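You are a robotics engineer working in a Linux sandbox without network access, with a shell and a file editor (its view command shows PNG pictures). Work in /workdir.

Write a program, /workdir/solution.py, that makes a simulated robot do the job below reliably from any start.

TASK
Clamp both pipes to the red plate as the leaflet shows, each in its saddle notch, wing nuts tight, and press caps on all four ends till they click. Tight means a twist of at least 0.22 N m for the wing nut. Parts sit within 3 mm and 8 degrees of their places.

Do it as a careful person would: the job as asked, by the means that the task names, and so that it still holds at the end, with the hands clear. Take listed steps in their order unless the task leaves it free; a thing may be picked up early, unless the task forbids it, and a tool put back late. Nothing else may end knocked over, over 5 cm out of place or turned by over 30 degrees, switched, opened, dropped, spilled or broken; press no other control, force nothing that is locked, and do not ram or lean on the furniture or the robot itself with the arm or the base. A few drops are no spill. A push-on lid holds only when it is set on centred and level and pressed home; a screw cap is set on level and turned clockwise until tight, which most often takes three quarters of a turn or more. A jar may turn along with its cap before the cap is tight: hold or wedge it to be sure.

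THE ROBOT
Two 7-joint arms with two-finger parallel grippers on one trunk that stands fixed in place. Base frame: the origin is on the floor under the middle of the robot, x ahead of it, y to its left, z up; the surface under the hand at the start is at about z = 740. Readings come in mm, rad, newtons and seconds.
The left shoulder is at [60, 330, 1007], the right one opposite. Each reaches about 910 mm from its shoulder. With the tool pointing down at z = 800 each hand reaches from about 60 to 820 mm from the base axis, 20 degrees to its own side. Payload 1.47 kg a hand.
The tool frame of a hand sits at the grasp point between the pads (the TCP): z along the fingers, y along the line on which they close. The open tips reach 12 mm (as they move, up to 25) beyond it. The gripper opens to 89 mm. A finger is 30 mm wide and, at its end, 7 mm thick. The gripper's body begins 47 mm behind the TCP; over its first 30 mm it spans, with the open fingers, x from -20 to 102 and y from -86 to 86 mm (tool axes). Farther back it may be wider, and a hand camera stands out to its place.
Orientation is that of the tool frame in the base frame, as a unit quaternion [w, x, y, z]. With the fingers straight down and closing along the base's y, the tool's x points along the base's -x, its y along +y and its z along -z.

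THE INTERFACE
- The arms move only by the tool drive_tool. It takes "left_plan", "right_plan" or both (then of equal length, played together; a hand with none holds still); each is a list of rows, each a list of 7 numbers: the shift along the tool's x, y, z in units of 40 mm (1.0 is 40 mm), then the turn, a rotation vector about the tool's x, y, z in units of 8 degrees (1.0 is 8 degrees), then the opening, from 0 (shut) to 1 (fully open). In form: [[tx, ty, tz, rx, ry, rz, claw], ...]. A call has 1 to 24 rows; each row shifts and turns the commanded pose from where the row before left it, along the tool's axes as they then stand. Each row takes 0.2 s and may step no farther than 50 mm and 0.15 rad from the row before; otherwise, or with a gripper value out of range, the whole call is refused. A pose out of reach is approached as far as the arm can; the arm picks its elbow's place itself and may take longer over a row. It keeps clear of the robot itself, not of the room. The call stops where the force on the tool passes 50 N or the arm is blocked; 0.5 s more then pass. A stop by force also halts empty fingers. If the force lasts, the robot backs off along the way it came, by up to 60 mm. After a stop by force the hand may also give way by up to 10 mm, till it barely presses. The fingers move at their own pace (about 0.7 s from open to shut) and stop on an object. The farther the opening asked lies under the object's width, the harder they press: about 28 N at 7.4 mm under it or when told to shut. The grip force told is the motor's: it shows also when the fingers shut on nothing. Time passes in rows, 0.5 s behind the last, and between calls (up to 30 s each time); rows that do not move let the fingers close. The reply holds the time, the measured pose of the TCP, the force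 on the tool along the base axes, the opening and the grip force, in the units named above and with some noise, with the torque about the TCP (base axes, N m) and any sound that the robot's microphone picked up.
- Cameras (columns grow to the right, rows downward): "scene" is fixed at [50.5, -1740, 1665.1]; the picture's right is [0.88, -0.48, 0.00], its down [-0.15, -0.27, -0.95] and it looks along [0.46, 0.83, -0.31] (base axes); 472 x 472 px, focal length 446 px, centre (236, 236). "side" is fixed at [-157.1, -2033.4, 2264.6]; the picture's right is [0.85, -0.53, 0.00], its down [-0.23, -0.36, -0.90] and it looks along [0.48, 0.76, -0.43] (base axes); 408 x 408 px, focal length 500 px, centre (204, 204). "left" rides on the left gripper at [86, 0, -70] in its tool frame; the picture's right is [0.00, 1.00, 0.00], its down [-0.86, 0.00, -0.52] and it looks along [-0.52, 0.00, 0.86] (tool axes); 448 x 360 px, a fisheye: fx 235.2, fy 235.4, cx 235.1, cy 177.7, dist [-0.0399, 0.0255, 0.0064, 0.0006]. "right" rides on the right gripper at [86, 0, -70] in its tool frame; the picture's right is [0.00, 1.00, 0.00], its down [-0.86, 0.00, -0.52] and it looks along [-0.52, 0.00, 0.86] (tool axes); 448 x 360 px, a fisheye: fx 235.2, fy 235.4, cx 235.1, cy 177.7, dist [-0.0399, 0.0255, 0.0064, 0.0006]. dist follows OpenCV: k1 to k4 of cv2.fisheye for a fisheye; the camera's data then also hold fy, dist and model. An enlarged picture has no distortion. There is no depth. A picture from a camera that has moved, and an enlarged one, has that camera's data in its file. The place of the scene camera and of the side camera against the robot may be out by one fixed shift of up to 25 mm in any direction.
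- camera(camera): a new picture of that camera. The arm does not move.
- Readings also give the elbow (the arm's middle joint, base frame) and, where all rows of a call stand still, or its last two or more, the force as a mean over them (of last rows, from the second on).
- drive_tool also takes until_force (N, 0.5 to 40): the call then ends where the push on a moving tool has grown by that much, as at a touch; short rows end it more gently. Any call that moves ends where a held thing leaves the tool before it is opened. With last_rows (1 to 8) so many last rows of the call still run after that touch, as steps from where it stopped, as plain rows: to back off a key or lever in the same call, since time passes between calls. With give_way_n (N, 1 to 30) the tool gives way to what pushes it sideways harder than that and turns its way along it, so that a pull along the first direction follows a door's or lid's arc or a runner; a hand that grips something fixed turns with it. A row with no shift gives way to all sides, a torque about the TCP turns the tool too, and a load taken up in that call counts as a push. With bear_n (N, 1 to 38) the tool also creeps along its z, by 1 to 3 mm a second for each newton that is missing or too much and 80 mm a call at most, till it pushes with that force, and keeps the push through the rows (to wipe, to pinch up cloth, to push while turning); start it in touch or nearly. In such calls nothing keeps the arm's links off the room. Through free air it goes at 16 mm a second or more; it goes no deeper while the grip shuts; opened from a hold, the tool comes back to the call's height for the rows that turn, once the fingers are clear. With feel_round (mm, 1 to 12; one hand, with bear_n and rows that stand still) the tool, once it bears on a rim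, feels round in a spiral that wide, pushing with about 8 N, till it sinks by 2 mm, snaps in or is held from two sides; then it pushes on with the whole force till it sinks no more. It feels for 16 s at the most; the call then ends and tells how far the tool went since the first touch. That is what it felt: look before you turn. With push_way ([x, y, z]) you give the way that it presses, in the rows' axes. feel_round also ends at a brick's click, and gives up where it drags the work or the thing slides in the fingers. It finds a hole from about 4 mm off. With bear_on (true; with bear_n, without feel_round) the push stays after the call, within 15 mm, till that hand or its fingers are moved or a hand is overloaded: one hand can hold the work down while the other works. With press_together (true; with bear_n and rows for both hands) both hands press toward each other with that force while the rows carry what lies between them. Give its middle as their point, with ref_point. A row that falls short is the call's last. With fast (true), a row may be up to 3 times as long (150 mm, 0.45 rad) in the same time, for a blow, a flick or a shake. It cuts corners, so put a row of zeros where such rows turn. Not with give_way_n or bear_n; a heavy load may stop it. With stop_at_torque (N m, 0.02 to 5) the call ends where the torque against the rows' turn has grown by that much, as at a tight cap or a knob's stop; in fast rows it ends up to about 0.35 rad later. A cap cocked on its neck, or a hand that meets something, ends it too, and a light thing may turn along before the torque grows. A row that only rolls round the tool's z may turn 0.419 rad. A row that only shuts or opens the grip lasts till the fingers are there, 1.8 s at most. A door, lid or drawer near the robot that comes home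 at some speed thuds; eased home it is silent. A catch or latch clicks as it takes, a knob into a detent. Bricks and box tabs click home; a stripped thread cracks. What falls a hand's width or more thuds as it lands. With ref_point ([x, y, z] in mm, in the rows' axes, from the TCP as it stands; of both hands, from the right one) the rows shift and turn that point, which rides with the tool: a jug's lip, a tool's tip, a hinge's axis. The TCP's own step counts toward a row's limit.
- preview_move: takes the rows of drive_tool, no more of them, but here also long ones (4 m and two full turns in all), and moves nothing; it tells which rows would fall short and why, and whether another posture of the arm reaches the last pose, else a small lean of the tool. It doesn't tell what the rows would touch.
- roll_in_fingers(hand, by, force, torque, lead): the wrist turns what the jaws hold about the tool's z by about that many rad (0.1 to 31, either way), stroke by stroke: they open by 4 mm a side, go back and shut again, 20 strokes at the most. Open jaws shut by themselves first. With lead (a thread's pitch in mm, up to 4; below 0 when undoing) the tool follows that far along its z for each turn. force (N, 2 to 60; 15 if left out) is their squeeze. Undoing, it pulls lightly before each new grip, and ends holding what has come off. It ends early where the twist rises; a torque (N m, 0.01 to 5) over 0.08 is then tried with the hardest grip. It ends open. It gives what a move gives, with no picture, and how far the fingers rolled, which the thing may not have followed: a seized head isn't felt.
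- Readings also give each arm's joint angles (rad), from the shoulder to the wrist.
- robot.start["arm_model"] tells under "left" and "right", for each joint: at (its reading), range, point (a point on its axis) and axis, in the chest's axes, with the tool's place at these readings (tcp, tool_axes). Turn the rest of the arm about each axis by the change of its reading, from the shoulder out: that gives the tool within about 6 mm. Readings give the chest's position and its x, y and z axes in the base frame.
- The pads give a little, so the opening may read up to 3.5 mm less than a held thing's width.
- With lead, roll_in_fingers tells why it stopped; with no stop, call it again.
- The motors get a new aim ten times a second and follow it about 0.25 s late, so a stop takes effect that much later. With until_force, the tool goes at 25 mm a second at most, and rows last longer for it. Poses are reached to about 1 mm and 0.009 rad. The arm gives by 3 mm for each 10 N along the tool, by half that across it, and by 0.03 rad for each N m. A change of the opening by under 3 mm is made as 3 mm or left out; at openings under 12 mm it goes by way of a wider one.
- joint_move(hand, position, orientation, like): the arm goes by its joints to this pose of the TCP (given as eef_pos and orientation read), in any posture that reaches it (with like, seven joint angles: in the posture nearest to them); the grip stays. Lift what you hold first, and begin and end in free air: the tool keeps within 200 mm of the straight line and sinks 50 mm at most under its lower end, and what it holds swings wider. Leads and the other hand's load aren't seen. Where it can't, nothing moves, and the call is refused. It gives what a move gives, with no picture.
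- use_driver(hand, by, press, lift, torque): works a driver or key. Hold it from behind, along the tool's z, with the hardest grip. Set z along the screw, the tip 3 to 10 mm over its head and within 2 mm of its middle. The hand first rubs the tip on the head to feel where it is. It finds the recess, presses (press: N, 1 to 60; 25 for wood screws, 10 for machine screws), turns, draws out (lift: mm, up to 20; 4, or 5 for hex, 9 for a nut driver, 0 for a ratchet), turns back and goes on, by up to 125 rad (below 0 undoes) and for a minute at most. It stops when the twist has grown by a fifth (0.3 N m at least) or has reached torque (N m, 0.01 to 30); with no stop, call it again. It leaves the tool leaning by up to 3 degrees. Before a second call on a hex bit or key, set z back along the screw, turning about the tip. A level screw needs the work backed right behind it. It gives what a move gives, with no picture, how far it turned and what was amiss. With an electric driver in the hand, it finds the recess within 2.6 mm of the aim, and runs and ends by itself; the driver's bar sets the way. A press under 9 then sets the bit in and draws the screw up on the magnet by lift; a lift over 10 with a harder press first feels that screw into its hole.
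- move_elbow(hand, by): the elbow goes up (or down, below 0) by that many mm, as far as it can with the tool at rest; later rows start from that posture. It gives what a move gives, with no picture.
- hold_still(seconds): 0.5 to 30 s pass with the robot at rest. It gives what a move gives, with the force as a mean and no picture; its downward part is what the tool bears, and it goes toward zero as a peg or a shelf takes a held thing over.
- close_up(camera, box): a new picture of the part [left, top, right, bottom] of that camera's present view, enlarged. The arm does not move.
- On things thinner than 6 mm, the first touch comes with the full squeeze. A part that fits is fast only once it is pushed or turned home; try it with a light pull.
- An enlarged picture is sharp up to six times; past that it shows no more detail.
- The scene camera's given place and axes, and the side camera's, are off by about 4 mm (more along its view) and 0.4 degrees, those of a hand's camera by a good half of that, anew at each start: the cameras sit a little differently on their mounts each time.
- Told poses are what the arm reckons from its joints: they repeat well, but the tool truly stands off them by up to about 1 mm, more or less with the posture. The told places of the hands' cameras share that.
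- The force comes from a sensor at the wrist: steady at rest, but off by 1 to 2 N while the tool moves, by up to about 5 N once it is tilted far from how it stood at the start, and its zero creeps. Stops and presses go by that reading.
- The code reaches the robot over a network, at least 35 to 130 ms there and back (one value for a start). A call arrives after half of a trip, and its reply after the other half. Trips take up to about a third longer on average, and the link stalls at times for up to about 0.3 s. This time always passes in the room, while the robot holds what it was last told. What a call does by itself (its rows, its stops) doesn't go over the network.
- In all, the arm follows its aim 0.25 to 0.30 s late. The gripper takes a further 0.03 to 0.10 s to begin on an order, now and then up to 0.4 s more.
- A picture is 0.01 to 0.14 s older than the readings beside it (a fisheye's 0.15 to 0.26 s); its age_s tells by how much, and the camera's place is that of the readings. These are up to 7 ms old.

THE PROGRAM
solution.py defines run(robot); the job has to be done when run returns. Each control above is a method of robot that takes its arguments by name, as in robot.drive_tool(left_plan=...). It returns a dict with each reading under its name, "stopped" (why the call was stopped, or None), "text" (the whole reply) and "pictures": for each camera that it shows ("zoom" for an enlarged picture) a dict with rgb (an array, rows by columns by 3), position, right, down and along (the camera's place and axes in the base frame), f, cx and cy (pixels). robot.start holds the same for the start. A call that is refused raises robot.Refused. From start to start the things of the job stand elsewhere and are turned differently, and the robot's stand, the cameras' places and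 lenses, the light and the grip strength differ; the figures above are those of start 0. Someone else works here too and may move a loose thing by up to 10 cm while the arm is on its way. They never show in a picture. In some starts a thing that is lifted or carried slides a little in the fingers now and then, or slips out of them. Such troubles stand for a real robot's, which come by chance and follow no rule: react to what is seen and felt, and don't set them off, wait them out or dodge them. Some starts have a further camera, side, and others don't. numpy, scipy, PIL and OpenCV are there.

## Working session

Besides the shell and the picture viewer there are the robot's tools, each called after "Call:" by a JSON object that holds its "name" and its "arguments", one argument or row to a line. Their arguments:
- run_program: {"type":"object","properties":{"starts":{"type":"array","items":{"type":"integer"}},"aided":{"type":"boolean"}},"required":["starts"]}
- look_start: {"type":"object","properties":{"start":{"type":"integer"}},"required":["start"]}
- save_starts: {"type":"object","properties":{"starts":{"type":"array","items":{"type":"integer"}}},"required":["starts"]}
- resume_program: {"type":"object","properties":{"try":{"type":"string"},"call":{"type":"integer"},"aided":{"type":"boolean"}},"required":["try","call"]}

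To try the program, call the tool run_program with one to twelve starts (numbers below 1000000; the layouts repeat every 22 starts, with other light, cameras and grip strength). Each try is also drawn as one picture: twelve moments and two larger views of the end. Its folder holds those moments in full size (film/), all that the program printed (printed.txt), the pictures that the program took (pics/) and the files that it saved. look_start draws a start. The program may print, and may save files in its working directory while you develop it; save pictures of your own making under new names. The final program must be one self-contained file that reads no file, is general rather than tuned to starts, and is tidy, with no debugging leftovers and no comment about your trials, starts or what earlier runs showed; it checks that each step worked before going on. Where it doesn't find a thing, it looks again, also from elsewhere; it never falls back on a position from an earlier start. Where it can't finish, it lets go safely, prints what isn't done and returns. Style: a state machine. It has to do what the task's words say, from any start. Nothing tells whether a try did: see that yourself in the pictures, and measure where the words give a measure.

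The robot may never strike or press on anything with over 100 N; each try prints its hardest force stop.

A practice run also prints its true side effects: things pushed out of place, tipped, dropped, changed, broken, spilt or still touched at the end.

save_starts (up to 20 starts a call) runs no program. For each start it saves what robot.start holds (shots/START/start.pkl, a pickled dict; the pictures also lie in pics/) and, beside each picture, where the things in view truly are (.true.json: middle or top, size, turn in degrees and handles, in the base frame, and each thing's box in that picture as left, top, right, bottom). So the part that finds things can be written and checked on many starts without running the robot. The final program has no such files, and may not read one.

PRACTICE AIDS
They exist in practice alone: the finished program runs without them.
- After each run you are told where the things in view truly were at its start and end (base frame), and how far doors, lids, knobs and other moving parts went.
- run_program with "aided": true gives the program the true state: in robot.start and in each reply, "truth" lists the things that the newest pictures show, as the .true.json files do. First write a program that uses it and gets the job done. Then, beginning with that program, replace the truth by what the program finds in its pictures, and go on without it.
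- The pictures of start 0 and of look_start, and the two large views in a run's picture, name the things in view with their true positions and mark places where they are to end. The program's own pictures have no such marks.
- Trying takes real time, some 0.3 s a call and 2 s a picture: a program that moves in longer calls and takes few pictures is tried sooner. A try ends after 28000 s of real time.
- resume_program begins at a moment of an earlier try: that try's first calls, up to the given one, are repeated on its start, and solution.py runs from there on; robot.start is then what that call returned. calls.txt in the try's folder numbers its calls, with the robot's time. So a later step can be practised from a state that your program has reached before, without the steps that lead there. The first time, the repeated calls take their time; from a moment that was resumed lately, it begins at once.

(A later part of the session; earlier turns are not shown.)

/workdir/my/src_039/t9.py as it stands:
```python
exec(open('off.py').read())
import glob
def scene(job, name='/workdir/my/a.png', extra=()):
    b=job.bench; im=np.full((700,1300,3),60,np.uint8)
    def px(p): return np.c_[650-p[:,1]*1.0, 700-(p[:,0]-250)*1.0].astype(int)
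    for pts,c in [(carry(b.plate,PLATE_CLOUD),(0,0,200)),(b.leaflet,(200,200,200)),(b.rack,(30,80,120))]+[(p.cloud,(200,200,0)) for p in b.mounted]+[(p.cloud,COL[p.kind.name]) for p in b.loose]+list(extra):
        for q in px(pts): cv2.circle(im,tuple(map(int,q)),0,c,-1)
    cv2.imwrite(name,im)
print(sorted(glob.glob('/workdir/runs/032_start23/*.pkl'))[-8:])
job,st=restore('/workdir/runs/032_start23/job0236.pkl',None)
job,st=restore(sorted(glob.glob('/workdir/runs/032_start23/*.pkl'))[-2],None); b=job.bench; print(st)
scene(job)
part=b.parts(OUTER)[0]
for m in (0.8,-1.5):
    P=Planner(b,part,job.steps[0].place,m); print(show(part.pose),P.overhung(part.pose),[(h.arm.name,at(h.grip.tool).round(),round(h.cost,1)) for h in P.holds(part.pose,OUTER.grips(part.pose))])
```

View /workdir/runs/042_start231/film.png

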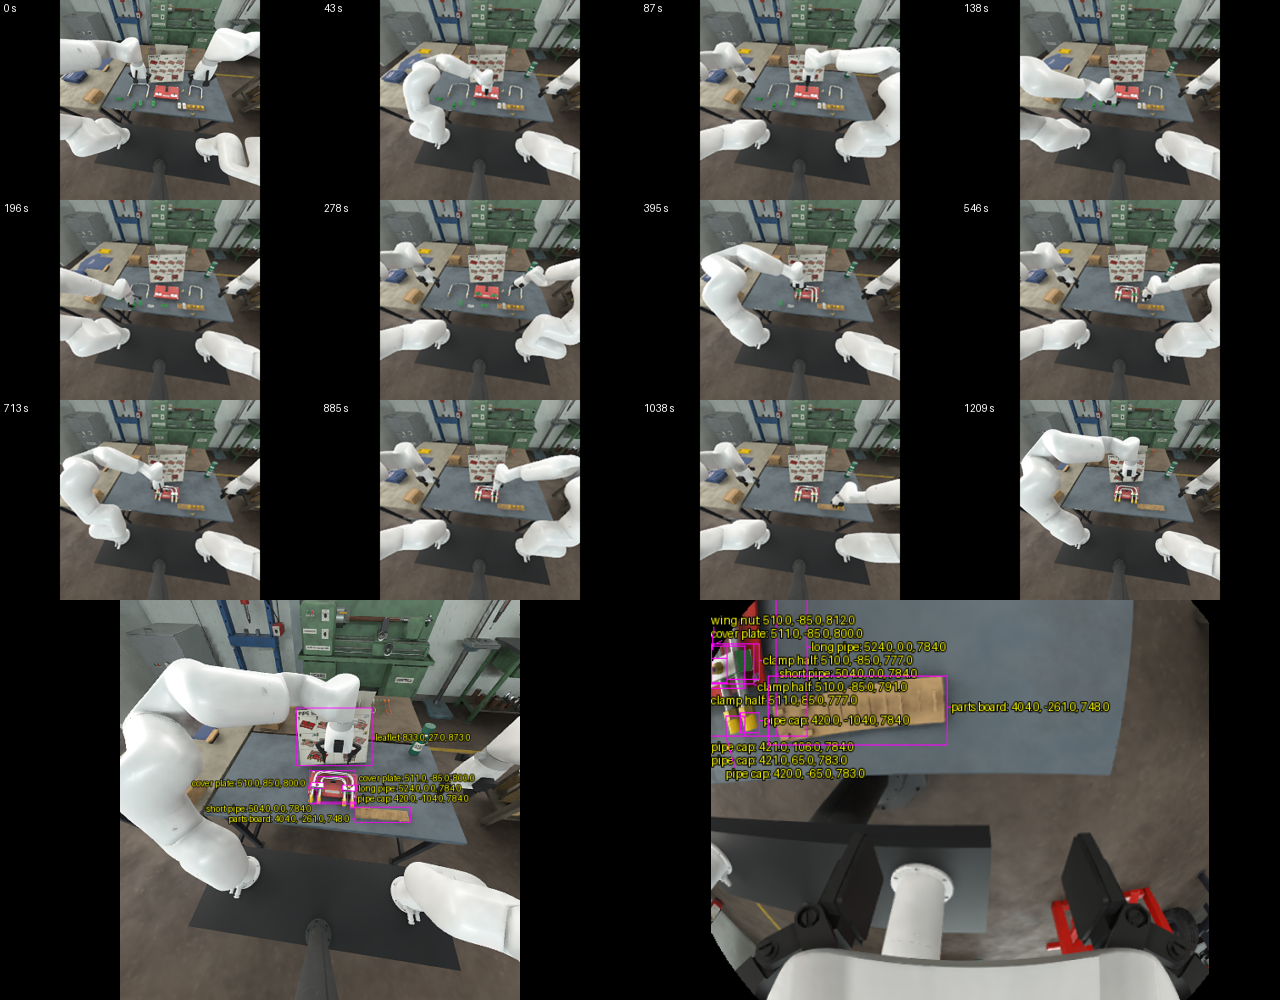

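```bash
cd /workdir; cat my/f.sh my/tl.py src/off.py src/t9.py; grep -n "" runs/041_start213/log.txt | sed -n 1,140p | cut -c1-200
```

```text
#!/bin/bash
# f.sh run before after
grep -vE "^    (shove|zero|final|touch|hexagon|mouth|enter|joints)" /workdir/runs/$1/log.txt | cut -c1-190 | grep -B$2 -A$3 -E "^([a-z_]+:|EXC)"; echo ======
import sys,cv2,numpy as np
# usage: tl.py run:tile,tile ... -> my/a.png
ims=[]
for a in sys.argv[1:]:
    run,ts=a.split(':')
    for t in ts.split(','):
        r=t.split('-')
        for t in range(int(r[0]),int(r[-1])+1):
            M=cv2.imread(f'/workdir/runs/{run}/tiles{t//20:02d}.png');w=360
            r_,c=divmod(t%20,5); ims.append(M[r_*w:(r_+1)*w,c*w:(c+1)*w])
cols=min(5,len(ims))
while len(ims)%cols: ims.append(np.zeros_like(ims[0]))
cv2.imwrite('/workdir/my/a.png',np.vstack([np.hstack(ims[i:i+cols]) for i in range(0,len(ims),cols)]))
import glob,json,sys,os
sys.path.insert(0,'/workdir/my')
from mont import mont
for f in sorted(glob.glob('/workdir/src/[a-z]_*.py'))+['/workdir/src/dev.py']: exec(compile(open(f).read(),f,'exec'))
print=builtins.print
def load(path):
    c=json.load(open(path[:-4]+'.json'));c={k:(np.array(v) if isinstance(v,list) else v) for k,v in c.items()}
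    c['rgb']=cv2.imread(path)[:,:,::-1].copy();return c
class Fake:
    opening=88.9;mount=MOUNT;grey=np.full(3,110,np.float32);plate=None
    def __init__(s,**k): s.__dict__.update(k)
    @property
    def table(s): return at(s.plate)[2]-PLATE_HEIGHT
exec(open('off.py').read())
import glob, time
def scene(job, name='/workdir/my/a.png', extra=()):
    b=job.bench; im=np.full((700,1300,3),60,np.uint8)
    def px(p): return np.c_[650-p[:,1]*1.0, 700-(p[:,0]-250)*1.0].astype(int)
    for pts,c in [(carry(b.plate,PLATE_CLOUD),(0,0,200)),(b.leaflet,(200,200,200)),(b.rack,(30,80,120))]+[(p.cloud,(200,200,0)) for p in b.mounted]+[(p.cloud,COL[p.kind.name]) for p in b.loose]+list(extra):
        for q in px(pts): cv2.circle(im,tuple(map(int,q)),0,c,-1)
    cv2.imwrite(name,im)
class FakeRobot:
    def preview_move(s, **k): return 'ok'
def play(job, n=6):
    b = job.bench; job.effort = 0
    for a in b.arms: a.parked = False
    extra = []
    for k in range(n):
        t0 = time.time()
        try: st = job.choose()
        except Trouble as e: print('TROUBLE', e, round(time.time() - t0)); break
        p = job.part
        print(st, p.kind.name, at(p.pose).round(), 'tilt', round(tilt(p.pose) / DEG), job.move and (job.move.state, at(job.move.goal).round(), [(h.arm.name, round(h.cost, 1)) for h in job.move.holds]), round(time.time() - t0), 's')
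        if st == 'inspect':
            v = object.__new__(View); v.arm = job.arm; p.view = v
        elif job.move.state in ('set_down', 'slide', 'drag'):
            p.pose = p.kind.settled(job.move.goal); p.view = None; extra.append((p.cloud, (0, 255, 255)))
        else: break
    return extra
if __name__ == '__main__' and len(sys.argv) > 1:
    job,st=restore(sys.argv[1],FakeRobot()); print(st)
    before = [(p.cloud, COL[p.kind.name]) for p in job.bench.loose]
    extra = play(job, 10)
    scene(job, extra=before + extra)
1:[0 t0] set_up 
2:    plate touch -0.58
3:    plate touch 0.06
4:[50 t14] survey 
5:    counts [1, 1, 2, 2, 2, 4, 2]
6:    inspect wing nut True 0.93 0.56
7:[81 t16] take wing nut [510. -28. 748.] tilt 92 [('l', 38, 7, 7.8)] > set_down [414. -20. 744.] tilt 27
8:    again wing nut d [-0.07  0.19 -0.3 ] r [-0.    0.    0.12] 0.74 0.93
9:[87 t18] set_down 
10:    inspect wing nut True 0.94 0.71
11:[101 t20] take wing nut [ 472. -123.  748.] tilt 92 [('r', 38, 7, 6.3)] > set_down [437. 113. 744.] tilt 27
12:    again wing nut d [-0.01  0.03  0.01] r [-0.   -0.   -0.25] 1.00 0.97
13:[107 t22] set_down 
14:    inspect upper saddle True 1.00
15:[121 t23] take upper saddle [459.  41. 740.] tilt 0 [('r', 67, 14, 0.1)] > set_down [ 533. -255.  741.] tilt 0
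16:    again upper saddle d [-0.32  0.07 -0.08] r [0.   0.   0.03] 1.00 1.00
17:[127 t25] set_down 
18:    inspect cover plate True 0.89
19:[137 t26] take cover plate [ 447. -199.  756.] tilt 0 [('r', 68, 14, 0.0)] > set_down [ 514. -510.  743.] tilt 0
20:    again cover plate d [ 0.03 -0.06  0.65] r [0.   0.   0.09] 0.98 0.96
21:[143 t28] set_down 
22:    inspect lower saddle True 1.00
23:[155 t29] take lower saddle [421. 332. 741.] tilt 0 [('l', 67, 14, 0.0)] > slip_on [560.  35. 769.] tilt 0
24:    again lower saddle d [-0.04  0.12 -0.26] r [-0.   -0.   -0.03] 1.00 1.00
25:[161 t31] slip_on 
26:    held lower saddle d [-0.09 -0.11 -0.06] r [-0.  0.  0.] 1.00
27:    seat 0.90 [ 0.3 -0.1  0.4]
28:    check lower saddle d [-0.15 -0.41  0.14] r [-0.    0.   -0.02] 0.83
29:    inspect lower saddle True 1.00
30:[176 t34] take lower saddle [434. 458. 741.] tilt 0 [('l', 67, 14, 0.0)] > slip_on [ 561. -135.  769.] tilt 0
31:    again lower saddle d [-0.09 -0.05  0.23] r [-0.    0.    0.03] 1.00 1.00
32:[182 t36] slip_on 
33:DROP lower saddle left at [516.  75. 847.] 24/41
34:slip_on: the left arm was stopped: forced drop
35:[186 t36] recover 
36:[191 t36] search 
37:    inspect lower saddle True 1.00
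38:[201 t37] take lower saddle [406.  95. 740.] tilt 0 [('r', 67, 14, 0.0)] > slip_on [ 560. -135.  769.] tilt 0
39:    again lower saddle d [ 0.02  0.01 -0.21] r [ 0.    0.   -0.02] 0.95 1.00
40:[207 t39] slip_on 
41:    held lower saddle d [0.11 0.08 0.12] r [-0.  0.  0.] 1.00
42:    seat -3.00 [-1.9 -1.6  6.9]
43:    check lower saddle d [ 0.46 -0.03 -0.16] r [ 0.    0.   -0.16] 0.83
44:    inspect inner pipe True 0.95
45:[222 t42] take inner pipe [ 550. -394.  751.] tilt 1 [('r', 16, 14, 1.9)] > lay_pipe [490. -50. 783.] tilt 0
46:    again inner pipe d [0.17 0.09 0.12] r [-0.   -0.   -0.02] 0.88 0.95
47:[227 t44] lay_pipe 
48:DROP inner pipe right at [523. -90. 963.] 22/26
49:lay_pipe: the right arm was stopped: forced drop
50:[232 t44] recover 
51:[237 t44] search 
52:    seek 3
53:    fits 0.06
54:    seek 3
55:[255 t47] survey 
56:    counts [1, 1, 0, 2, 2, 4, 2]
57:    cpu choose 29
58:    inspect inner pipe True 0.67
59:[286 t48] take inner pipe [481. 119. 754.] tilt 1 [('l', 16, 14, 0.0)] > slide [381. 186. 754.] tilt 1
60:    again inner pipe d [ 0.49 -0.29 -0.38] r [-0.    0.   -0.57] 0.73 0.78
61:[291 t50] slide 
62:slide: the left arm was stopped: stopped in row 11 (left hand): the force on the tool passed its limit at 55 N (the readings are from after the stop); the commanded pose is now the measured one
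63:[292 t50] recover 
64:[298 t50] search 
65:    seek 6 0.48 0.42 0.42
66:    seek 6 0.54 0.52 0.52
67:    fits 0.57 0.41 0.22
68:    found inner pipe [484.65 122.7  754.06] rv [ -3.8  -10.22 -47.99]
69:[318 t59] take inner pipe [485. 123. 754.] tilt 11 [('l', 16, 14, 0.0)] > lay_pipe [490. -50. 784.] tilt 0
70:    again inner pipe d [0.13 0.11 0.19] r [ 0.   -0.    0.18] 0.74 0.95
71:[323 t61] lay_pipe 
72:    held inner pipe d [-0.31 -0.26 -0.44] r [-0.  0.  0.] 0.21
73:    held inner pipe d [ 0.16 -0.28  0.33] r [-0.92 -1.81  0.85] 0.38
74:    seat 2.27
75:    joints [ 0.84  0.72 -0.1   1.36  0.07  1.07  0.72]
76:    check inner pipe d [-2.63 -1.24  0.45] r [ 0.   -0.    0.88] 0.57
77:    inspect inner pipe True 0.57
78:    seek 8 0.47 0.46 0.44
79:    fits 0.57 0.57 0.28 0.20 0.16 0.26 0.16 0.42
80:[348 t89] take inner pipe [489. -51. 791.] tilt 3 [('r', 16, 14, 0.2)] > lay_pipe [490. -50. 783.] tilt 0
81:    again inner pipe d [0.12 0.02 0.22] r [-0.   -0.    0.14] 0.78 0.98
82:[353 t91] lay_pipe 
83:    held inner pipe d [0.05 1.09 0.03] r [-0. -0. -0.] 0.88
84:    short [0.7  0.79 4.84] 0.62 [-1.  -1.7  2.8] [ 0.41  0.56  0.27  1.76 -0.2   0.83  0.77]
85:    short [0.6  1.19 4.04] 0.70 [-3.2 -2.7  9.4] [ 0.41  0.56  0.27  1.76 -0.2   0.83  0.77]
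86:lay_pipe: the right arm fell short by 4 mm
87:[360 t92] recover 
88:[360 t92] lay_pipe 
89:    short [-0.29 -0.42 -3.54] 0.47 [-0.3 -0.2  2.9] [ 0.35  0.57  0.31  1.75 -0.13  0.85  0.69]
90:    short [-1.69 -0.42 -3.34] 0.68 [ 0.5  0.  -1. ] [ 0.35  0.57  0.31  1.75 -0.13  0.86  0.69]
91:lay_pipe: the right arm fell short by 4 mm
92:[364 t92] recover 
93:[370 t92] search 
94:    seek 8 0.42 0.42 0.41
95:    fits 0.38 0.29 0.49 0.16 0.14 0.15 0.24 0.13
96:    found inner pipe [487.77 -50.1  792.81] rv [3.33 6.13 0.68]
97:[379 t116] take inner pipe [488. -50. 793.] tilt 7 [('r', 16, 14, 0.0)] > lay_pipe [490. -50. 783.] tilt 0
98:    again inner pipe d [ 0.16 -0.34 -0.94] r [-0.   -0.   -0.39] 0.70 0.95
99:[384 t118] lay_pipe 
100:    held inner pipe d [0.87 0.28 1.24] r [ 0.  0. -0.] 0.79
101:    held inner pipe d [-0.62  0.42  0.  ] r [-0.01  2.66 -0.44] 0.88
102:    short [-0.12  0.86  3.02] 0.59 [0.5 1.2 1.5] [ 0.69  0.58 -0.08  1.71  0.09  0.89  0.58]
103:    short [0.18 1.06 2.92] 0.28 [-2.8  0.4  6. ] [ 0.7   0.58 -0.08  1.7   0.09  0.9   0.58]
104:lay_pipe: the right arm fell short by 3 mm
105:[391 t120] recover 
106:[391 t120] lay_pipe 
107:    short [ 0.74 -2.22 -2.83] 0.25 [ 0.8 -0.3  2. ] [ 0.61  0.62 -0.03  1.63  0.18  1.    0.48]
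108:    seat 0.87
109:    joints [ 0.61  0.56 -0.03  1.59  0.18  1.1   0.5 ]
110:    check inner pipe d [-3.44  1.18  6.18] r [ 3.37  6.11 -0.41] 0.76
111:check: the inner pipe is not in its place
112:[401 t121] recover 
113:[406 t121] search 
114:    short [1.31 0.31 2.88] 0.35 [ 0.3 -0.3 -1.1] [ 0.55  0.14  0.1   2.01 -0.02  0.98 -1.93]
115:    seek 8 0.43 0.43 0.42
116:    fits 0.48 0.50 0.34 0.18 0.13 0.13 0.26 0.12
117:    found inner pipe [486.88 -49.04 787.72] rv [ 3.35 -3.45 -0.63]
118:[417 t145] take inner pipe [487. -49. 788.] tilt 5 [('r', 16, 14, 0.0)] > lay_pipe [490. -50. 783.] tilt 0
119:    again inner pipe d [0.26 0.08 0.67] r [-0.    0.   -0.07] 0.81 0.86
120:[422 t147] lay_pipe 
121:    held inner pipe d [-1.13  1.16 -1.62] r [-0. -0. -0.] 0.73
122:    held inner pipe d [-0.8   0.57  1.57] r [-0.7  -3.22 -0.07] 0.82
123:    short [1.24 1.05 4.18] 0.55 [-1.2 -0.8  2.6] [ 0.74  0.52 -0.11  1.82  0.04  0.74  0.63]
124:    short [1.04 0.75 3.78] 0.71 [-1.4 -0.9  7.4] [ 0.74  0.52 -0.11  1.83  0.04  0.73  0.62]
125:lay_pipe: the right arm fell short by 4 mm
126:STOP 429 recover steps left 12 skipped 0
```

```bash
cd /workdir; python3 my/tl.py 041_start213:44-50,59-63,86-92,120
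```

```text
(no output)
```

View /workdir/my/a.png

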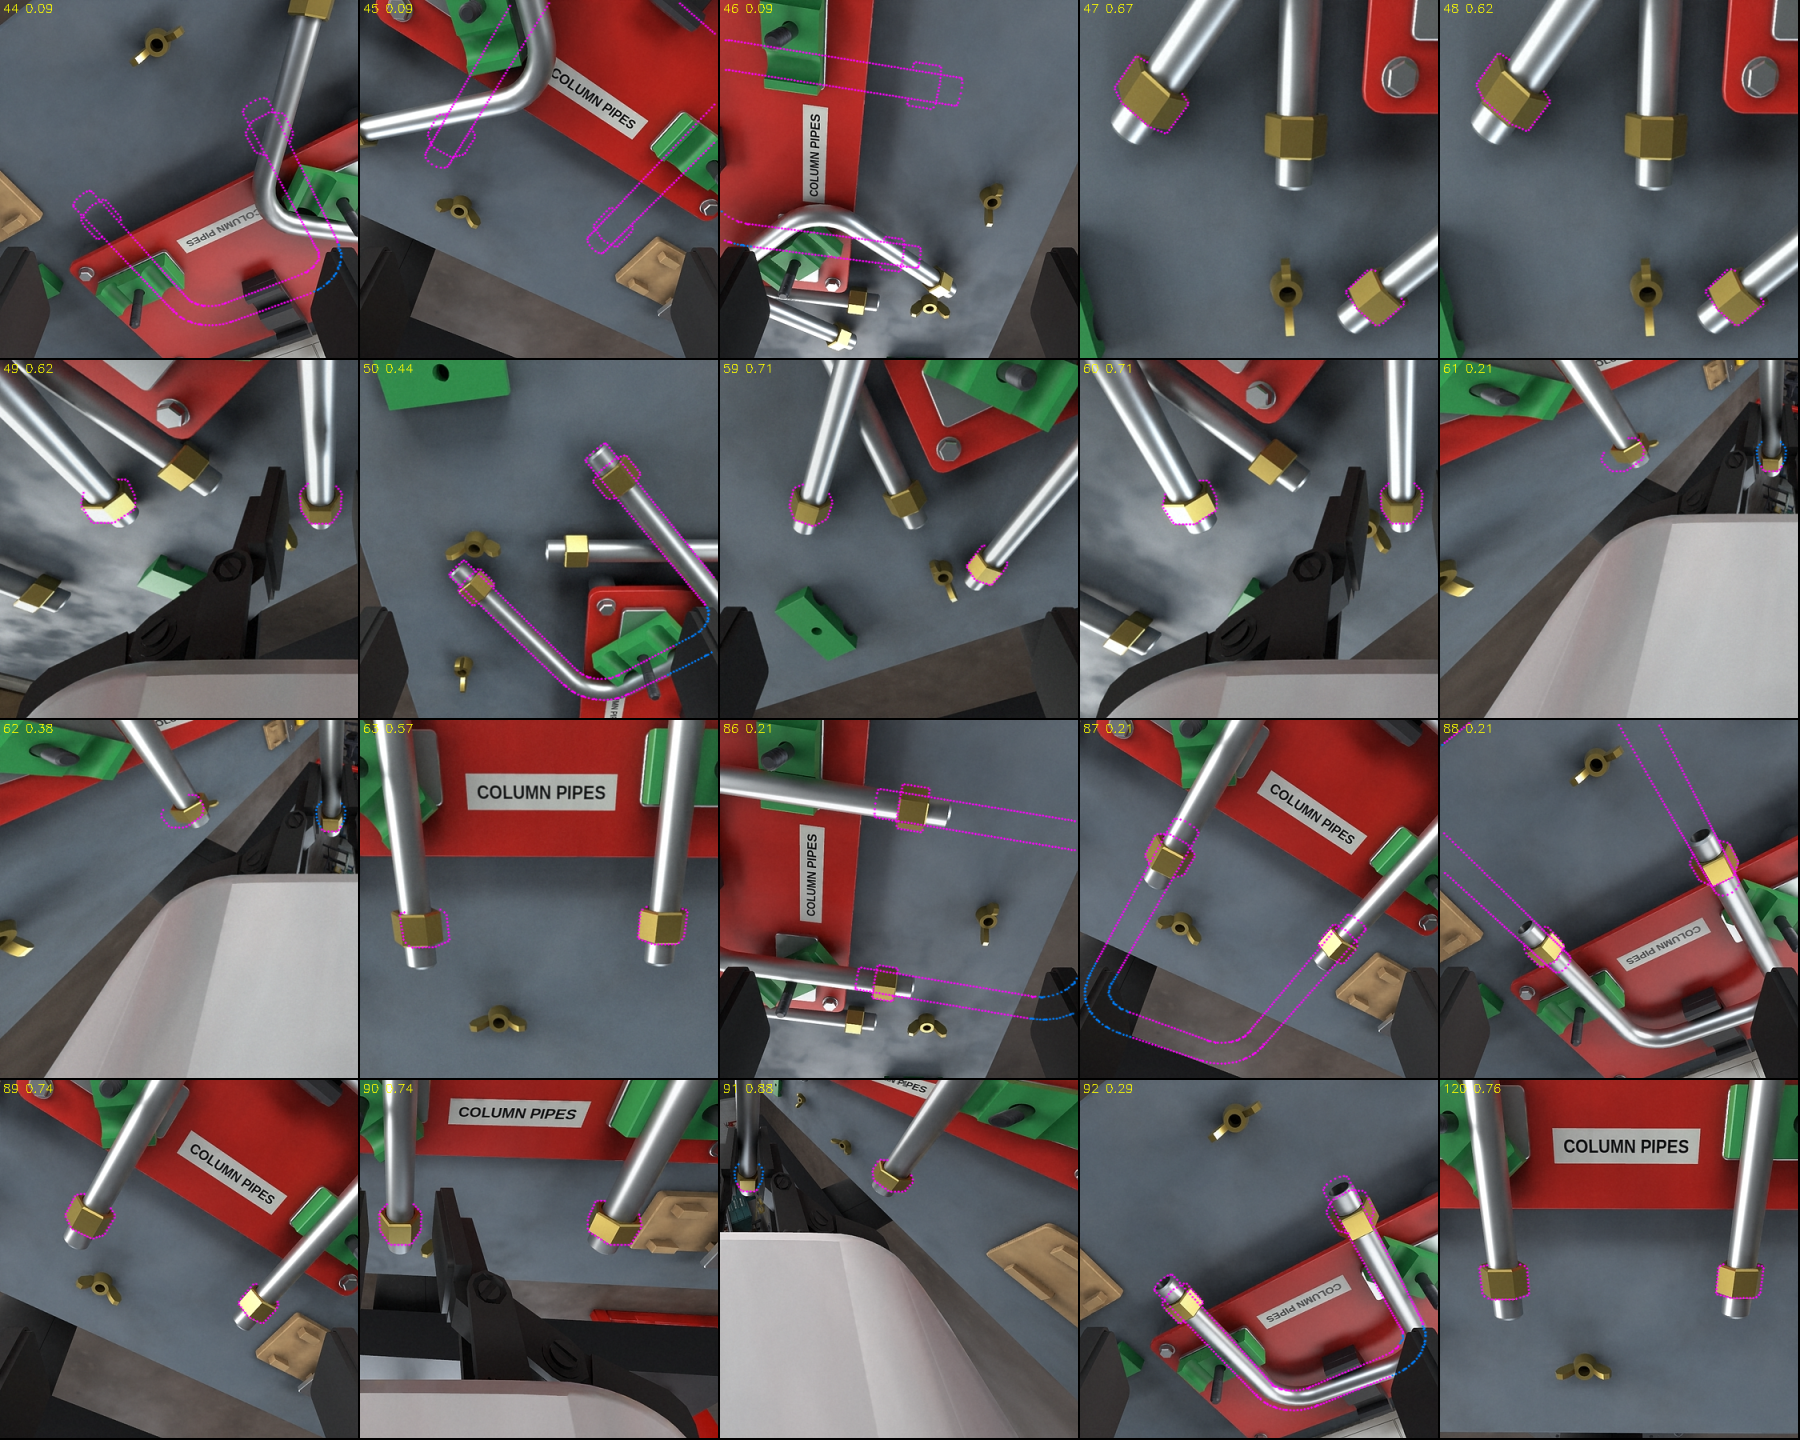

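```bash
cd /workdir; grep -n "" runs/041_start217/log.txt | grep -A70 "DROP inner" | cut -c1-170; grep -h DROP runs/041_*/log.txt | grep pipe
```

```text
50:DROP inner pipe right at [ 491. -104.  945.] 15/23
51:lay_pipe: the right arm was stopped: forced drop
52:[268 t66] recover 
53:[273 t66] search 
54:    seek 6 0.66 0.60 0.46
55:    seek 9 0.54 0.52 0.49
56:    fits 0.52 0.22 0.42 0.12 0.13 0.14 0.15
57:    found inner pipe [ 425.21 -160.39  755.19] rv [  2.41 -10.27  46.06]
58:[295 t87] take inner pipe [ 425. -160.  755.] tilt 10 [('r', 16, 14, 0.0)] > lay_pipe [439.  -0. 784.] tilt 0
59:    again inner pipe d [ 0.09 -0.19  0.8 ] r [-0.   -0.   -0.08] 0.91 0.97
60:[300 t89] lay_pipe 
61:    held inner pipe d [ 0.65 -0.5   0.94] r [0. 0. 0.] 0.64
62:    seat 1.13
63:    joints [ 0.6   0.48  0.18  1.76 -0.11  0.92  0.84]
64:    check inner pipe d [-2.46  1.14  1.7 ] r [-0.    0.   -1.17] 0.68
65:[312 t91] take inner pipe [437.   1. 785.] tilt 0 [('r', 16, 14, 2.2)] > lay_pipe [439.  -0. 784.] tilt 0
66:    again inner pipe d [ 0.73 -0.81  2.63] r [-0.    0.   -0.01] 0.54 0.68
67:[317 t93] lay_pipe 
68:    seat 3.27
69:    joints [ 0.59  0.48  0.2   1.76 -0.11  0.92  0.83]
70:    check inner pipe d [-2.21  1.84  1.01] r [-0.   0.  -1.3] 0.69
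71:[325 t94] take inner pipe [437.   2. 785.] tilt 0 [('r', 16, 14, 2.7)] > lay_pipe [439.  -0. 784.] tilt 0
72:    again inner pipe d [ 0.78 -0.86  2.69] r [-0.    0.    0.03] 0.52 0.70
73:[330 t96] lay_pipe 
74:    seat 2.67
75:    joints [ 0.59  0.47  0.2   1.76 -0.12  0.91  0.84]
76:    check inner pipe d [-2.22  1.55  0.98] r [-0.    0.   -1.61] 0.69
77:    inspect inner pipe True 0.71
78:[343 t98] take inner pipe [437.   1. 785.] tilt 0 [('l', 16, 14, 0.0)] > lay_pipe [439.  -1. 783.] tilt 0
79:    again inner pipe d [ 1.29 -1.61  3.75] r [-0.    0.    0.02] 0.57 0.81
80:take: the inner pipe no longer lies as it was seen
81:[345 t100] recover 
82:[351 t100] search 
83:    seek 6 0.59 0.50 0.50
84:    fits 0.46 0.35 0.31 0.25 0.38
85:    found inner pipe [438.66   0.07 785.54] rv [ 2.3   2.39 -0.89]
86:    joints [ 0.82  0.11 -0.18  2.06  0.02  0.96  1.92]
87:    check inner pipe d [-1.14 -1.16  5.54] r [ 2.33  2.36 -2.17] 0.64
88:check: the inner pipe is not in its place
89:[363 t116] recover 
90:[368 t116] search 
91:    seek 6 0.53 0.51 0.46
92:    fits 0.46 0.37 0.31 0.28 0.38
93:    found inner pipe [438.86   0.03 785.16] rv [ 2.29  2.16 -0.85]
94:    joints [ 0.83  0.11 -0.18  2.06  0.02  0.96  1.92]
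95:    check inner pipe d [-1.37 -0.84  5.37] r [ 2.32  2.13 -2.15] 0.63
96:check: the inner pipe is not in its place
97:[379 t132] recover 
98:[384 t132] search 
99:    seek 6 0.59 0.51 0.50
100:    fits 0.45 0.36 0.29 0.28 0.37
101:    found inner pipe [438.84   0.01 785.27] rv [ 2.27  2.29 -0.82]
102:    joints [ 0.83  0.12 -0.18  2.06  0.03  0.96  1.91]
103:    check inner pipe d [-1.17 -1.06  5.17] r [ 2.29  2.26 -2.12] 0.63
104:check: the inner pipe is not in its place
105:[396 t148] recover 
106:[402 t148] search 
107:    short [-1.56 -0.45  3.08] 0.64 [ 0.8 -0.1  0.3] [ 0.65  0.11  0.14  2.06 -0.01  0.97 -1.93]
108:    seek 6 0.55 0.51 0.47
109:    fits 0.45 0.37 0.31 0.28 0.38
110:    found inner pipe [438.63   0.08 785.28] rv [ 2.36  2.3  -0.89]
111:    joints [ 0.83  0.11 -0.19  2.06  0.02  0.96  1.92]
112:    check inner pipe d [-0.98 -1.04  5.39] r [ 2.39  2.27 -2.17] 0.62
113:check: the inner pipe is not in its place
114:[415 t164] recover 
115:[421 t164] search 
116:    seek 6 0.61 0.51 0.47
117:    fits 0.46 0.56 0.31 0.29 0.38
118:    found inner pipe [438.85   0.2  790.81] rv [-2.91  1.72 -0.99]
119:[430 t179] take inner pipe [439.   0. 791.] tilt 3 [('l', 16, 14, 0.0)] > lay_pipe [439.  -1. 783.] tilt 0
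120:    again inner pipe d [ 0.14 -0.18  0.25] r [ 0.   -0.    0.12] 0.93 0.88
DROP outer pipe left at [587. 242. 838.] 14/27
DROP inner pipe right at [ 557. -243.  911.] 10/25
DROP inner pipe right at [523. -90. 963.] 22/26
DROP outer pipe left at [550. -44. 851.] 23/26
DROP outer pipe right at [567.  -5. 852.] 10/27
DROP inner pipe right at [ 491. -104.  945.] 15/23
DROP outer pipe right at [ 522. -136.  854.] 21/26
DROP outer pipe right at [581. -76. 837.] 18/27
```

```bash
cd /workdir; for s in 210 218; do grep -n "" runs/041_start$s/log.txt | grep -B6 -A30 "DROP outer" | cut -c1-170; echo; done; grep -l "DROP.*pipe" runs/041_*/log.txt
```

```text
31:    joints [ 0.57  0.48  0.22  1.76 -0.13  0.92  0.84]
32:    check inner pipe d [-0.84  0.75  0.57] r [-0.   -0.   -0.62] 0.99
33:    inspect outer pipe True 0.93
34:[169 t35] take outer pipe [519. 290. 750.] tilt 1 [('l', 16, 14, 0.0), ('r', 16, 14, 8.1)] > lay_pipe [441.   0. 783.] tilt 0
35:    again outer pipe d [ 0.2  -0.04  0.15] r [-0.   -0.    0.03] 0.79 0.95
36:[178 t37] lay_pipe 
37:DROP outer pipe left at [587. 242. 838.] 14/27
38:lay_pipe: the left arm was stopped: forced drop
39:[182 t37] recover 
40:[194 t37] search 
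41:    seek 7 0.67 0.50 0.33
42:    seek 7 0.63 0.54 0.40
43:    fits 0.40 0.25 0.39
44:[216 t46] survey 
45:    counts [0, 0, 0, 2, 2, 4, 2]
46:choose: no outer pipe was found
47:[244 t46] recover 
48:[249 t46] search 
49:    seek 6 0.60 0.48 0.27
50:    seek 7 0.61 0.57 0.42
51:    fits 0.41 0.22 0.38
52:[266 t55] survey 
53:    counts [0, 1, 0, 2, 2, 4, 2]
54:    inspect outer pipe False 0.50
55:inspect: the outer pipe is not where it was
56:[300 t56] recover 
57:[305 t56] search 
58:    seek 6 0.64 0.43 0.43
59:    seek 7 0.62 0.56 0.42
60:    fits 0.42 0.25 0.40
61:[325 t65] survey 
62:    counts [0, 0, 0, 2, 2, 4, 2]
63:choose: no outer pipe was found
64:[352 t65] recover 
65:[357 t65] search 
66:    seek 5
67:[365 t65] survey 

50:    joints [ 0.45  0.5   0.23  1.74 -0.13  0.92  0.73]
51:    check inner pipe d [-0.49  0.27  0.46] r [-0.   -0.   -0.09] 1.00
52:    inspect outer pipe True 0.95
53:[236 t44] take outer pipe [561. 249. 750.] tilt 1 [('l', 16, 14, 1.0), ('r', 16, 14, 7.8)] > lay_pipe [490. -50. 783.] tilt 0
54:    again outer pipe d [ 0.17 -0.11  0.59] r [-0.  0. -0.] 0.76 0.95
55:[245 t46] lay_pipe 
56:DROP outer pipe right at [ 522. -136.  854.] 21/26
57:lay_pipe: the left arm was stopped: forced drop
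58:[249 t46] recover 
59:[249 t46] lay_pipe 
60:lay_pipe: the left arm was stopped: stopped in row 12 (right hand): the held thing left the tool; the commanded pose is now the measured one
61:[250 t46] recover 
62:[261 t46] search 
63:    seek 6 0.58 0.48 0.44
64:    seek 6 0.55 0.50 0.49
65:    fits 0.38 0.29 0.38 0.22
66:[280 t58] survey 
67:    counts [0, 1, 0, 2, 2, 4, 3]
68:    inspect outer pipe False 0.39
69:inspect: the outer pipe is not where it was
70:[312 t59] recover 
71:[317 t59] search 
72:    seek 6 0.54 0.42 0.41
73:    seek 7 0.55 0.50 0.47
74:    fits 0.36 0.31 0.39 0.21
75:[337 t71] survey 
76:    counts [0, 1, 0, 2, 2, 4, 4]
77:    inspect outer pipe False 0.52
78:inspect: the outer pipe is not where it was
79:[370 t72] recover 
80:[375 t72] search 
81:    seek 6 0.58 0.44 0.42
82:    seek 6 0.55 0.51 0.48
83:    fits 0.43 0.30 0.39 0.24
84:[392 t84] survey 
85:    counts [0, 0, 0, 2, 2, 4, 4]
86:choose: no outer pipe was found

runs/041_start210/log.txt
runs/041_start211/log.txt
runs/041_start213/log.txt
runs/041_start214/log.txt
runs/041_start215/log.txt
runs/041_start217/log.txt
runs/041_start218/log.txt
runs/041_start219/log.txt
```

```bash
cd /workdir; python3 my/tl.py 041_start217:66-68,87-91,99-103 041_start218:46-48,58 041_start210:37-39
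```

```text
(no output)
```

View /workdir/my/a.png

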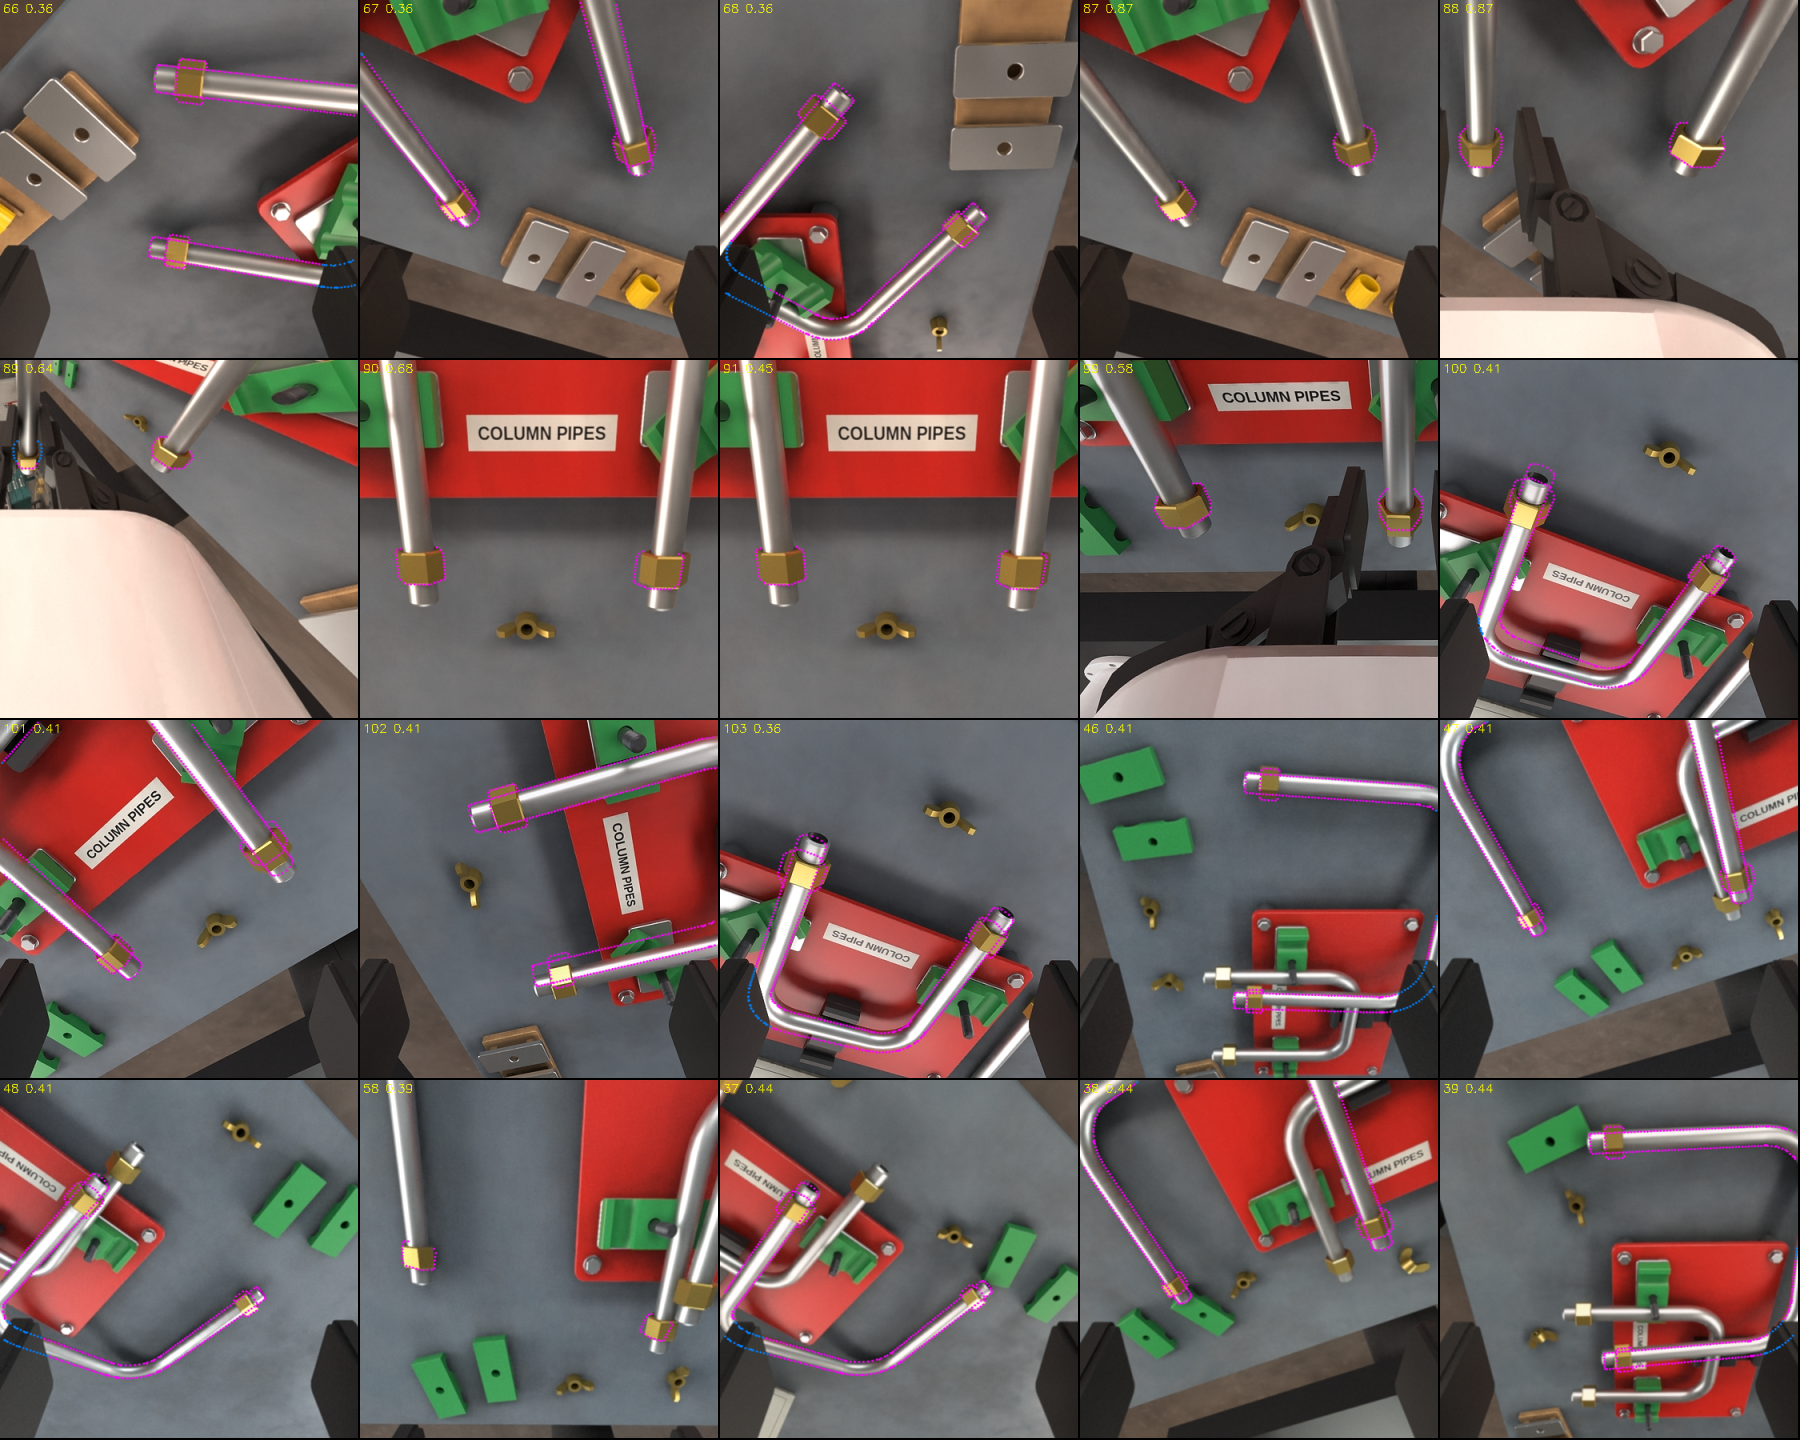

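```bash
cd /workdir; ls runs/041_start210 runs/041_start210/pics | head -80; sed -n 175,220p runs/041_start210/calls.txt | cut -c1-150; ls runs/041_start210/pics | wc -l
```

```text
runs/041_start210:
calls.txt
film
film.png
job0078.pkl
job0082.pkl
job0097.pkl
job0100.pkl
job0117.pkl
job0121.pkl
job0140.pkl
job0146.pkl
job0162.pkl
job0168.pkl
job0182.pkl
job0194.pkl
job0244.pkl
job0249.pkl
job0294.pkl
job0300.pkl
job0305.pkl
job0352.pkl
job0357.pkl
job0391.pkl
job0396.pkl
job0443.pkl
job0449.pkl
job0454.pkl
job0498.pkl
log.txt
pics
printed.txt
solution.py
tiles00.png
tiles01.png
tiles02.png
tiles03.png
tiles04.png

runs/041_start210/pics:
000_left.json
000_left.png
000_right.json
000_right.png
000_scene.json
000_scene.png
000_side.json
000_side.png
005_left.json
005_left.png
008_zoom.json
008_zoom.png
010_zoom.json
010_zoom.png
013_zoom.json
013_zoom.png
015_zoom.json
015_zoom.png
020_zoom.json
020_zoom.png
023_zoom.json
023_zoom.png
036_right.json
036_right.png
039_zoom.json
039_zoom.png
041_zoom.json
041_zoom.png
044_zoom.json
044_zoom.png
046_zoom.json
046_zoom.png
051_zoom.json
051_zoom.png
054_zoom.json
054_zoom.png
064_right.json
064_right.png
069_right.json
069_right.png
175 297.8 s drive_tool
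176 299.0 s drive_tool
177 300.9 s drive_tool
178 301.9 s drive_tool
179 305.4 s drive_tool
180 306.4 s drive_tool
181 307.5 s hold_still
182 308.8 s drive_tool
183 310.7 s drive_tool
184 311.7 s drive_tool
185 313.3 s drive_tool
186 313.4 s preview_move
187 316.3 s drive_tool
188 317.1 s joint_move
189 318.2 s drive_tool
190 320.0 s drive_tool
191 320.1 s preview_move
192 323.8 s drive_tool
193 324.9 s hold_still
194 325.7 s joint_move
195 329.2 s drive_tool
196 330.3 s hold_still
197 330.4 s camera
198 330.8 s preview_move
199 334.7 s drive_tool
200 334.8 s close_up
201 334.9 s preview_move
202 339.3 s drive_tool
203 340.4 s hold_still
204 340.5 s close_up
205 340.6 s preview_move
206 345.1 s drive_tool
207 345.2 s close_up
208 346.2 s preview_move
209 348.1 s drive_tool
210 348.2 s close_up
211 348.3 s preview_move
212 352.7 s drive_tool
213 352.8 s close_up
214 352.9 s preview_move
215 357.4 s drive_tool
216 357.5 s close_up
217 359.2 s preview_move
218 363.1 s drive_tool
219 363.2 s camera
220 364.7 s preview_move
272
```

```bash
cd /workdir; cat runs/041_start210/pics/210_zoom.json | head -40 | tr -d '\n '; echo; for s in 210 211 213 214 215 217 218 219; do echo == $s; grep -A12 "DROP.*pipe" runs/041_start$s/log.txt | grep -E "DROP|search|seek|fits|found|take|survey" | cut -c1-150; done; grep -l "found .* pipe" runs/0[23]*/log.txt runs/040*/log.txt
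```

```text
== 210
DROP outer pipe left at [587. 242. 838.] 14/27
[194 t37] search 
    seek 7 0.67 0.50 0.33
    seek 7 0.63 0.54 0.40
    fits 0.40 0.25 0.39
[216 t46] survey 
choose: no outer pipe was found
[249 t46] search 
    seek 6 0.60 0.48 0.27
== 211
DROP inner pipe right at [ 557. -243.  911.] 10/25
[209 t41] search 
    seek 10 0.58 0.52 0.43
== 213
DROP inner pipe right at [523. -90. 963.] 22/26
[237 t44] search 
    seek 3
    fits 0.06
    seek 3
[255 t47] survey 
[286 t48] take inner pipe [481. 119. 754.] tilt 1 [('l', 16, 14, 0.0)] > slide [381. 186. 754.] tilt 1
== 214
DROP outer pipe left at [550. -44. 851.] 23/26
[256 t46] search 
    seek 6 0.55 0.53 0.47
    fits 0.53 0.34 0.34
    found outer pipe [ 440.29 -149.76  784.82] rv [ 0.14 -0.46  0.35]
[272 t57] take upper saddle [407.  17. 741.] tilt 0 [('r', 30, 14, 1.0)] > slip_on [510. -65. 784.] tilt 0
== 215
DROP outer pipe right at [567.  -5. 852.] 10/27
[285 t51] search 
    seek 7 0.59 0.37 0.31
    seek 7 0.54 0.43 0.43
    fits 0.37 0.33 0.38 0.27
[307 t63] survey 
choose: no outer pipe was found
[339 t63] search 
== 217
DROP inner pipe right at [ 491. -104.  945.] 15/23
[273 t66] search 
    seek 6 0.66 0.60 0.46
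    seek 9 0.54 0.52 0.49
    fits 0.52 0.22 0.42 0.12 0.13 0.14 0.15
    found inner pipe [ 425.21 -160.39  755.19] rv [  2.41 -10.27  46.06]
[295 t87] take inner pipe [ 425. -160.  755.] tilt 10 [('r', 16, 14, 0.0)] > lay_pipe [439.  -0. 784.] tilt 0
== 218
DROP outer pipe right at [ 522. -136.  854.] 21/26
[261 t46] search 
    seek 6 0.58 0.48 0.44
    seek 6 0.55 0.50 0.49
    fits 0.38 0.29 0.38 0.22
[280 t58] survey 
== 219
DROP outer pipe right at [581. -76. 837.] 18/27
[253 t47] search 
    seek 6 0.69 0.54 0.45
    seek 6 0.61 0.50 0.47
    fits 0.47 0.27
    found outer pipe [548.62  30.23 770.61] rv [-9.39 -7.81  0.09]
[274 t53] take outer pipe [549.  30. 771.] tilt 12 [('l', 16, 14, 1.0), ('r', 16, 14, 4.0)] > lay_pipe [539. -50. 783.] tilt 0
runs/029_start9/log.txt
runs/034_start27/log.txt
runs/036_start27/log.txtcat: runs/041_start210/pics/210_zoom.json: No such file or directory
```

```bash
cd /workdir; ls runs/041_start210/pics | sed -n '60,130p' | grep png | tr '\n' ' '; echo; cat runs/041_start210/pics/008_zoom.json | tr -d '\n '; grep -c "close_up\|camera" runs/041_start210/calls.txt; grep "close_up\|camera" runs/041_start210/calls.txt | awk '{print $1}' | tr '\n' ' '
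```

```text
105_zoom.png 122_left.png 123_zoom.png 126_zoom.png 134_zoom.png 143_zoom.png 146_left.png 147_zoom.png 151_zoom.png 160_zoom.png 169_zoom.png 174_right.png 175_zoom.png 179_zoom.png 186_zoom.png 193_zoom.png 199_left.png 200_zoom.png 203_zoom.png 231_left.png 235_zoom.png 239_zoom.png 242_zoom.png 245_zoom.png 249_zoom.png 252_zoom.png 255_left.png 258_left.png 263_left.png 266_left.png 272_right.png 275_right.png 279_right.png 282_right.png 289_zoom.png 293_zoom.png 
{"position":[532.8,84.1,1016.5],"right":[0.9952,0.0979,-0.0042],"down":[0.0861,-0.8529,0.5149],"along":[0.0469,-0.5128,-0.8572],"f":301.1,"cx":159.4,"cy":357.7,"age_s":0.18}132
4 6 8 10 12 16 19 29 31 33 35 37 41 44 51 55 58 61 64 69 72 75 78 81 82 85 99 100 103 109 117 120 121 124 132 140 145 146 149 155 162 167 168 171 197 200 204 207 210 213 216 219 222 226 229 235 238 241 244 251 254 257 260 263 266 270 273 276 279 285 288 291 294 299 300 307 310 313 316 319 322 325 328 332 335 338 343 346 349 352 359 362 365 368 371 374 377 382 385 388 391 398 401 404 407 410 413 416 419 422 425 428 434 437 440 443 448 449 457 460 463 466 469 472 475 478 481 484 489 492 495 498 
```

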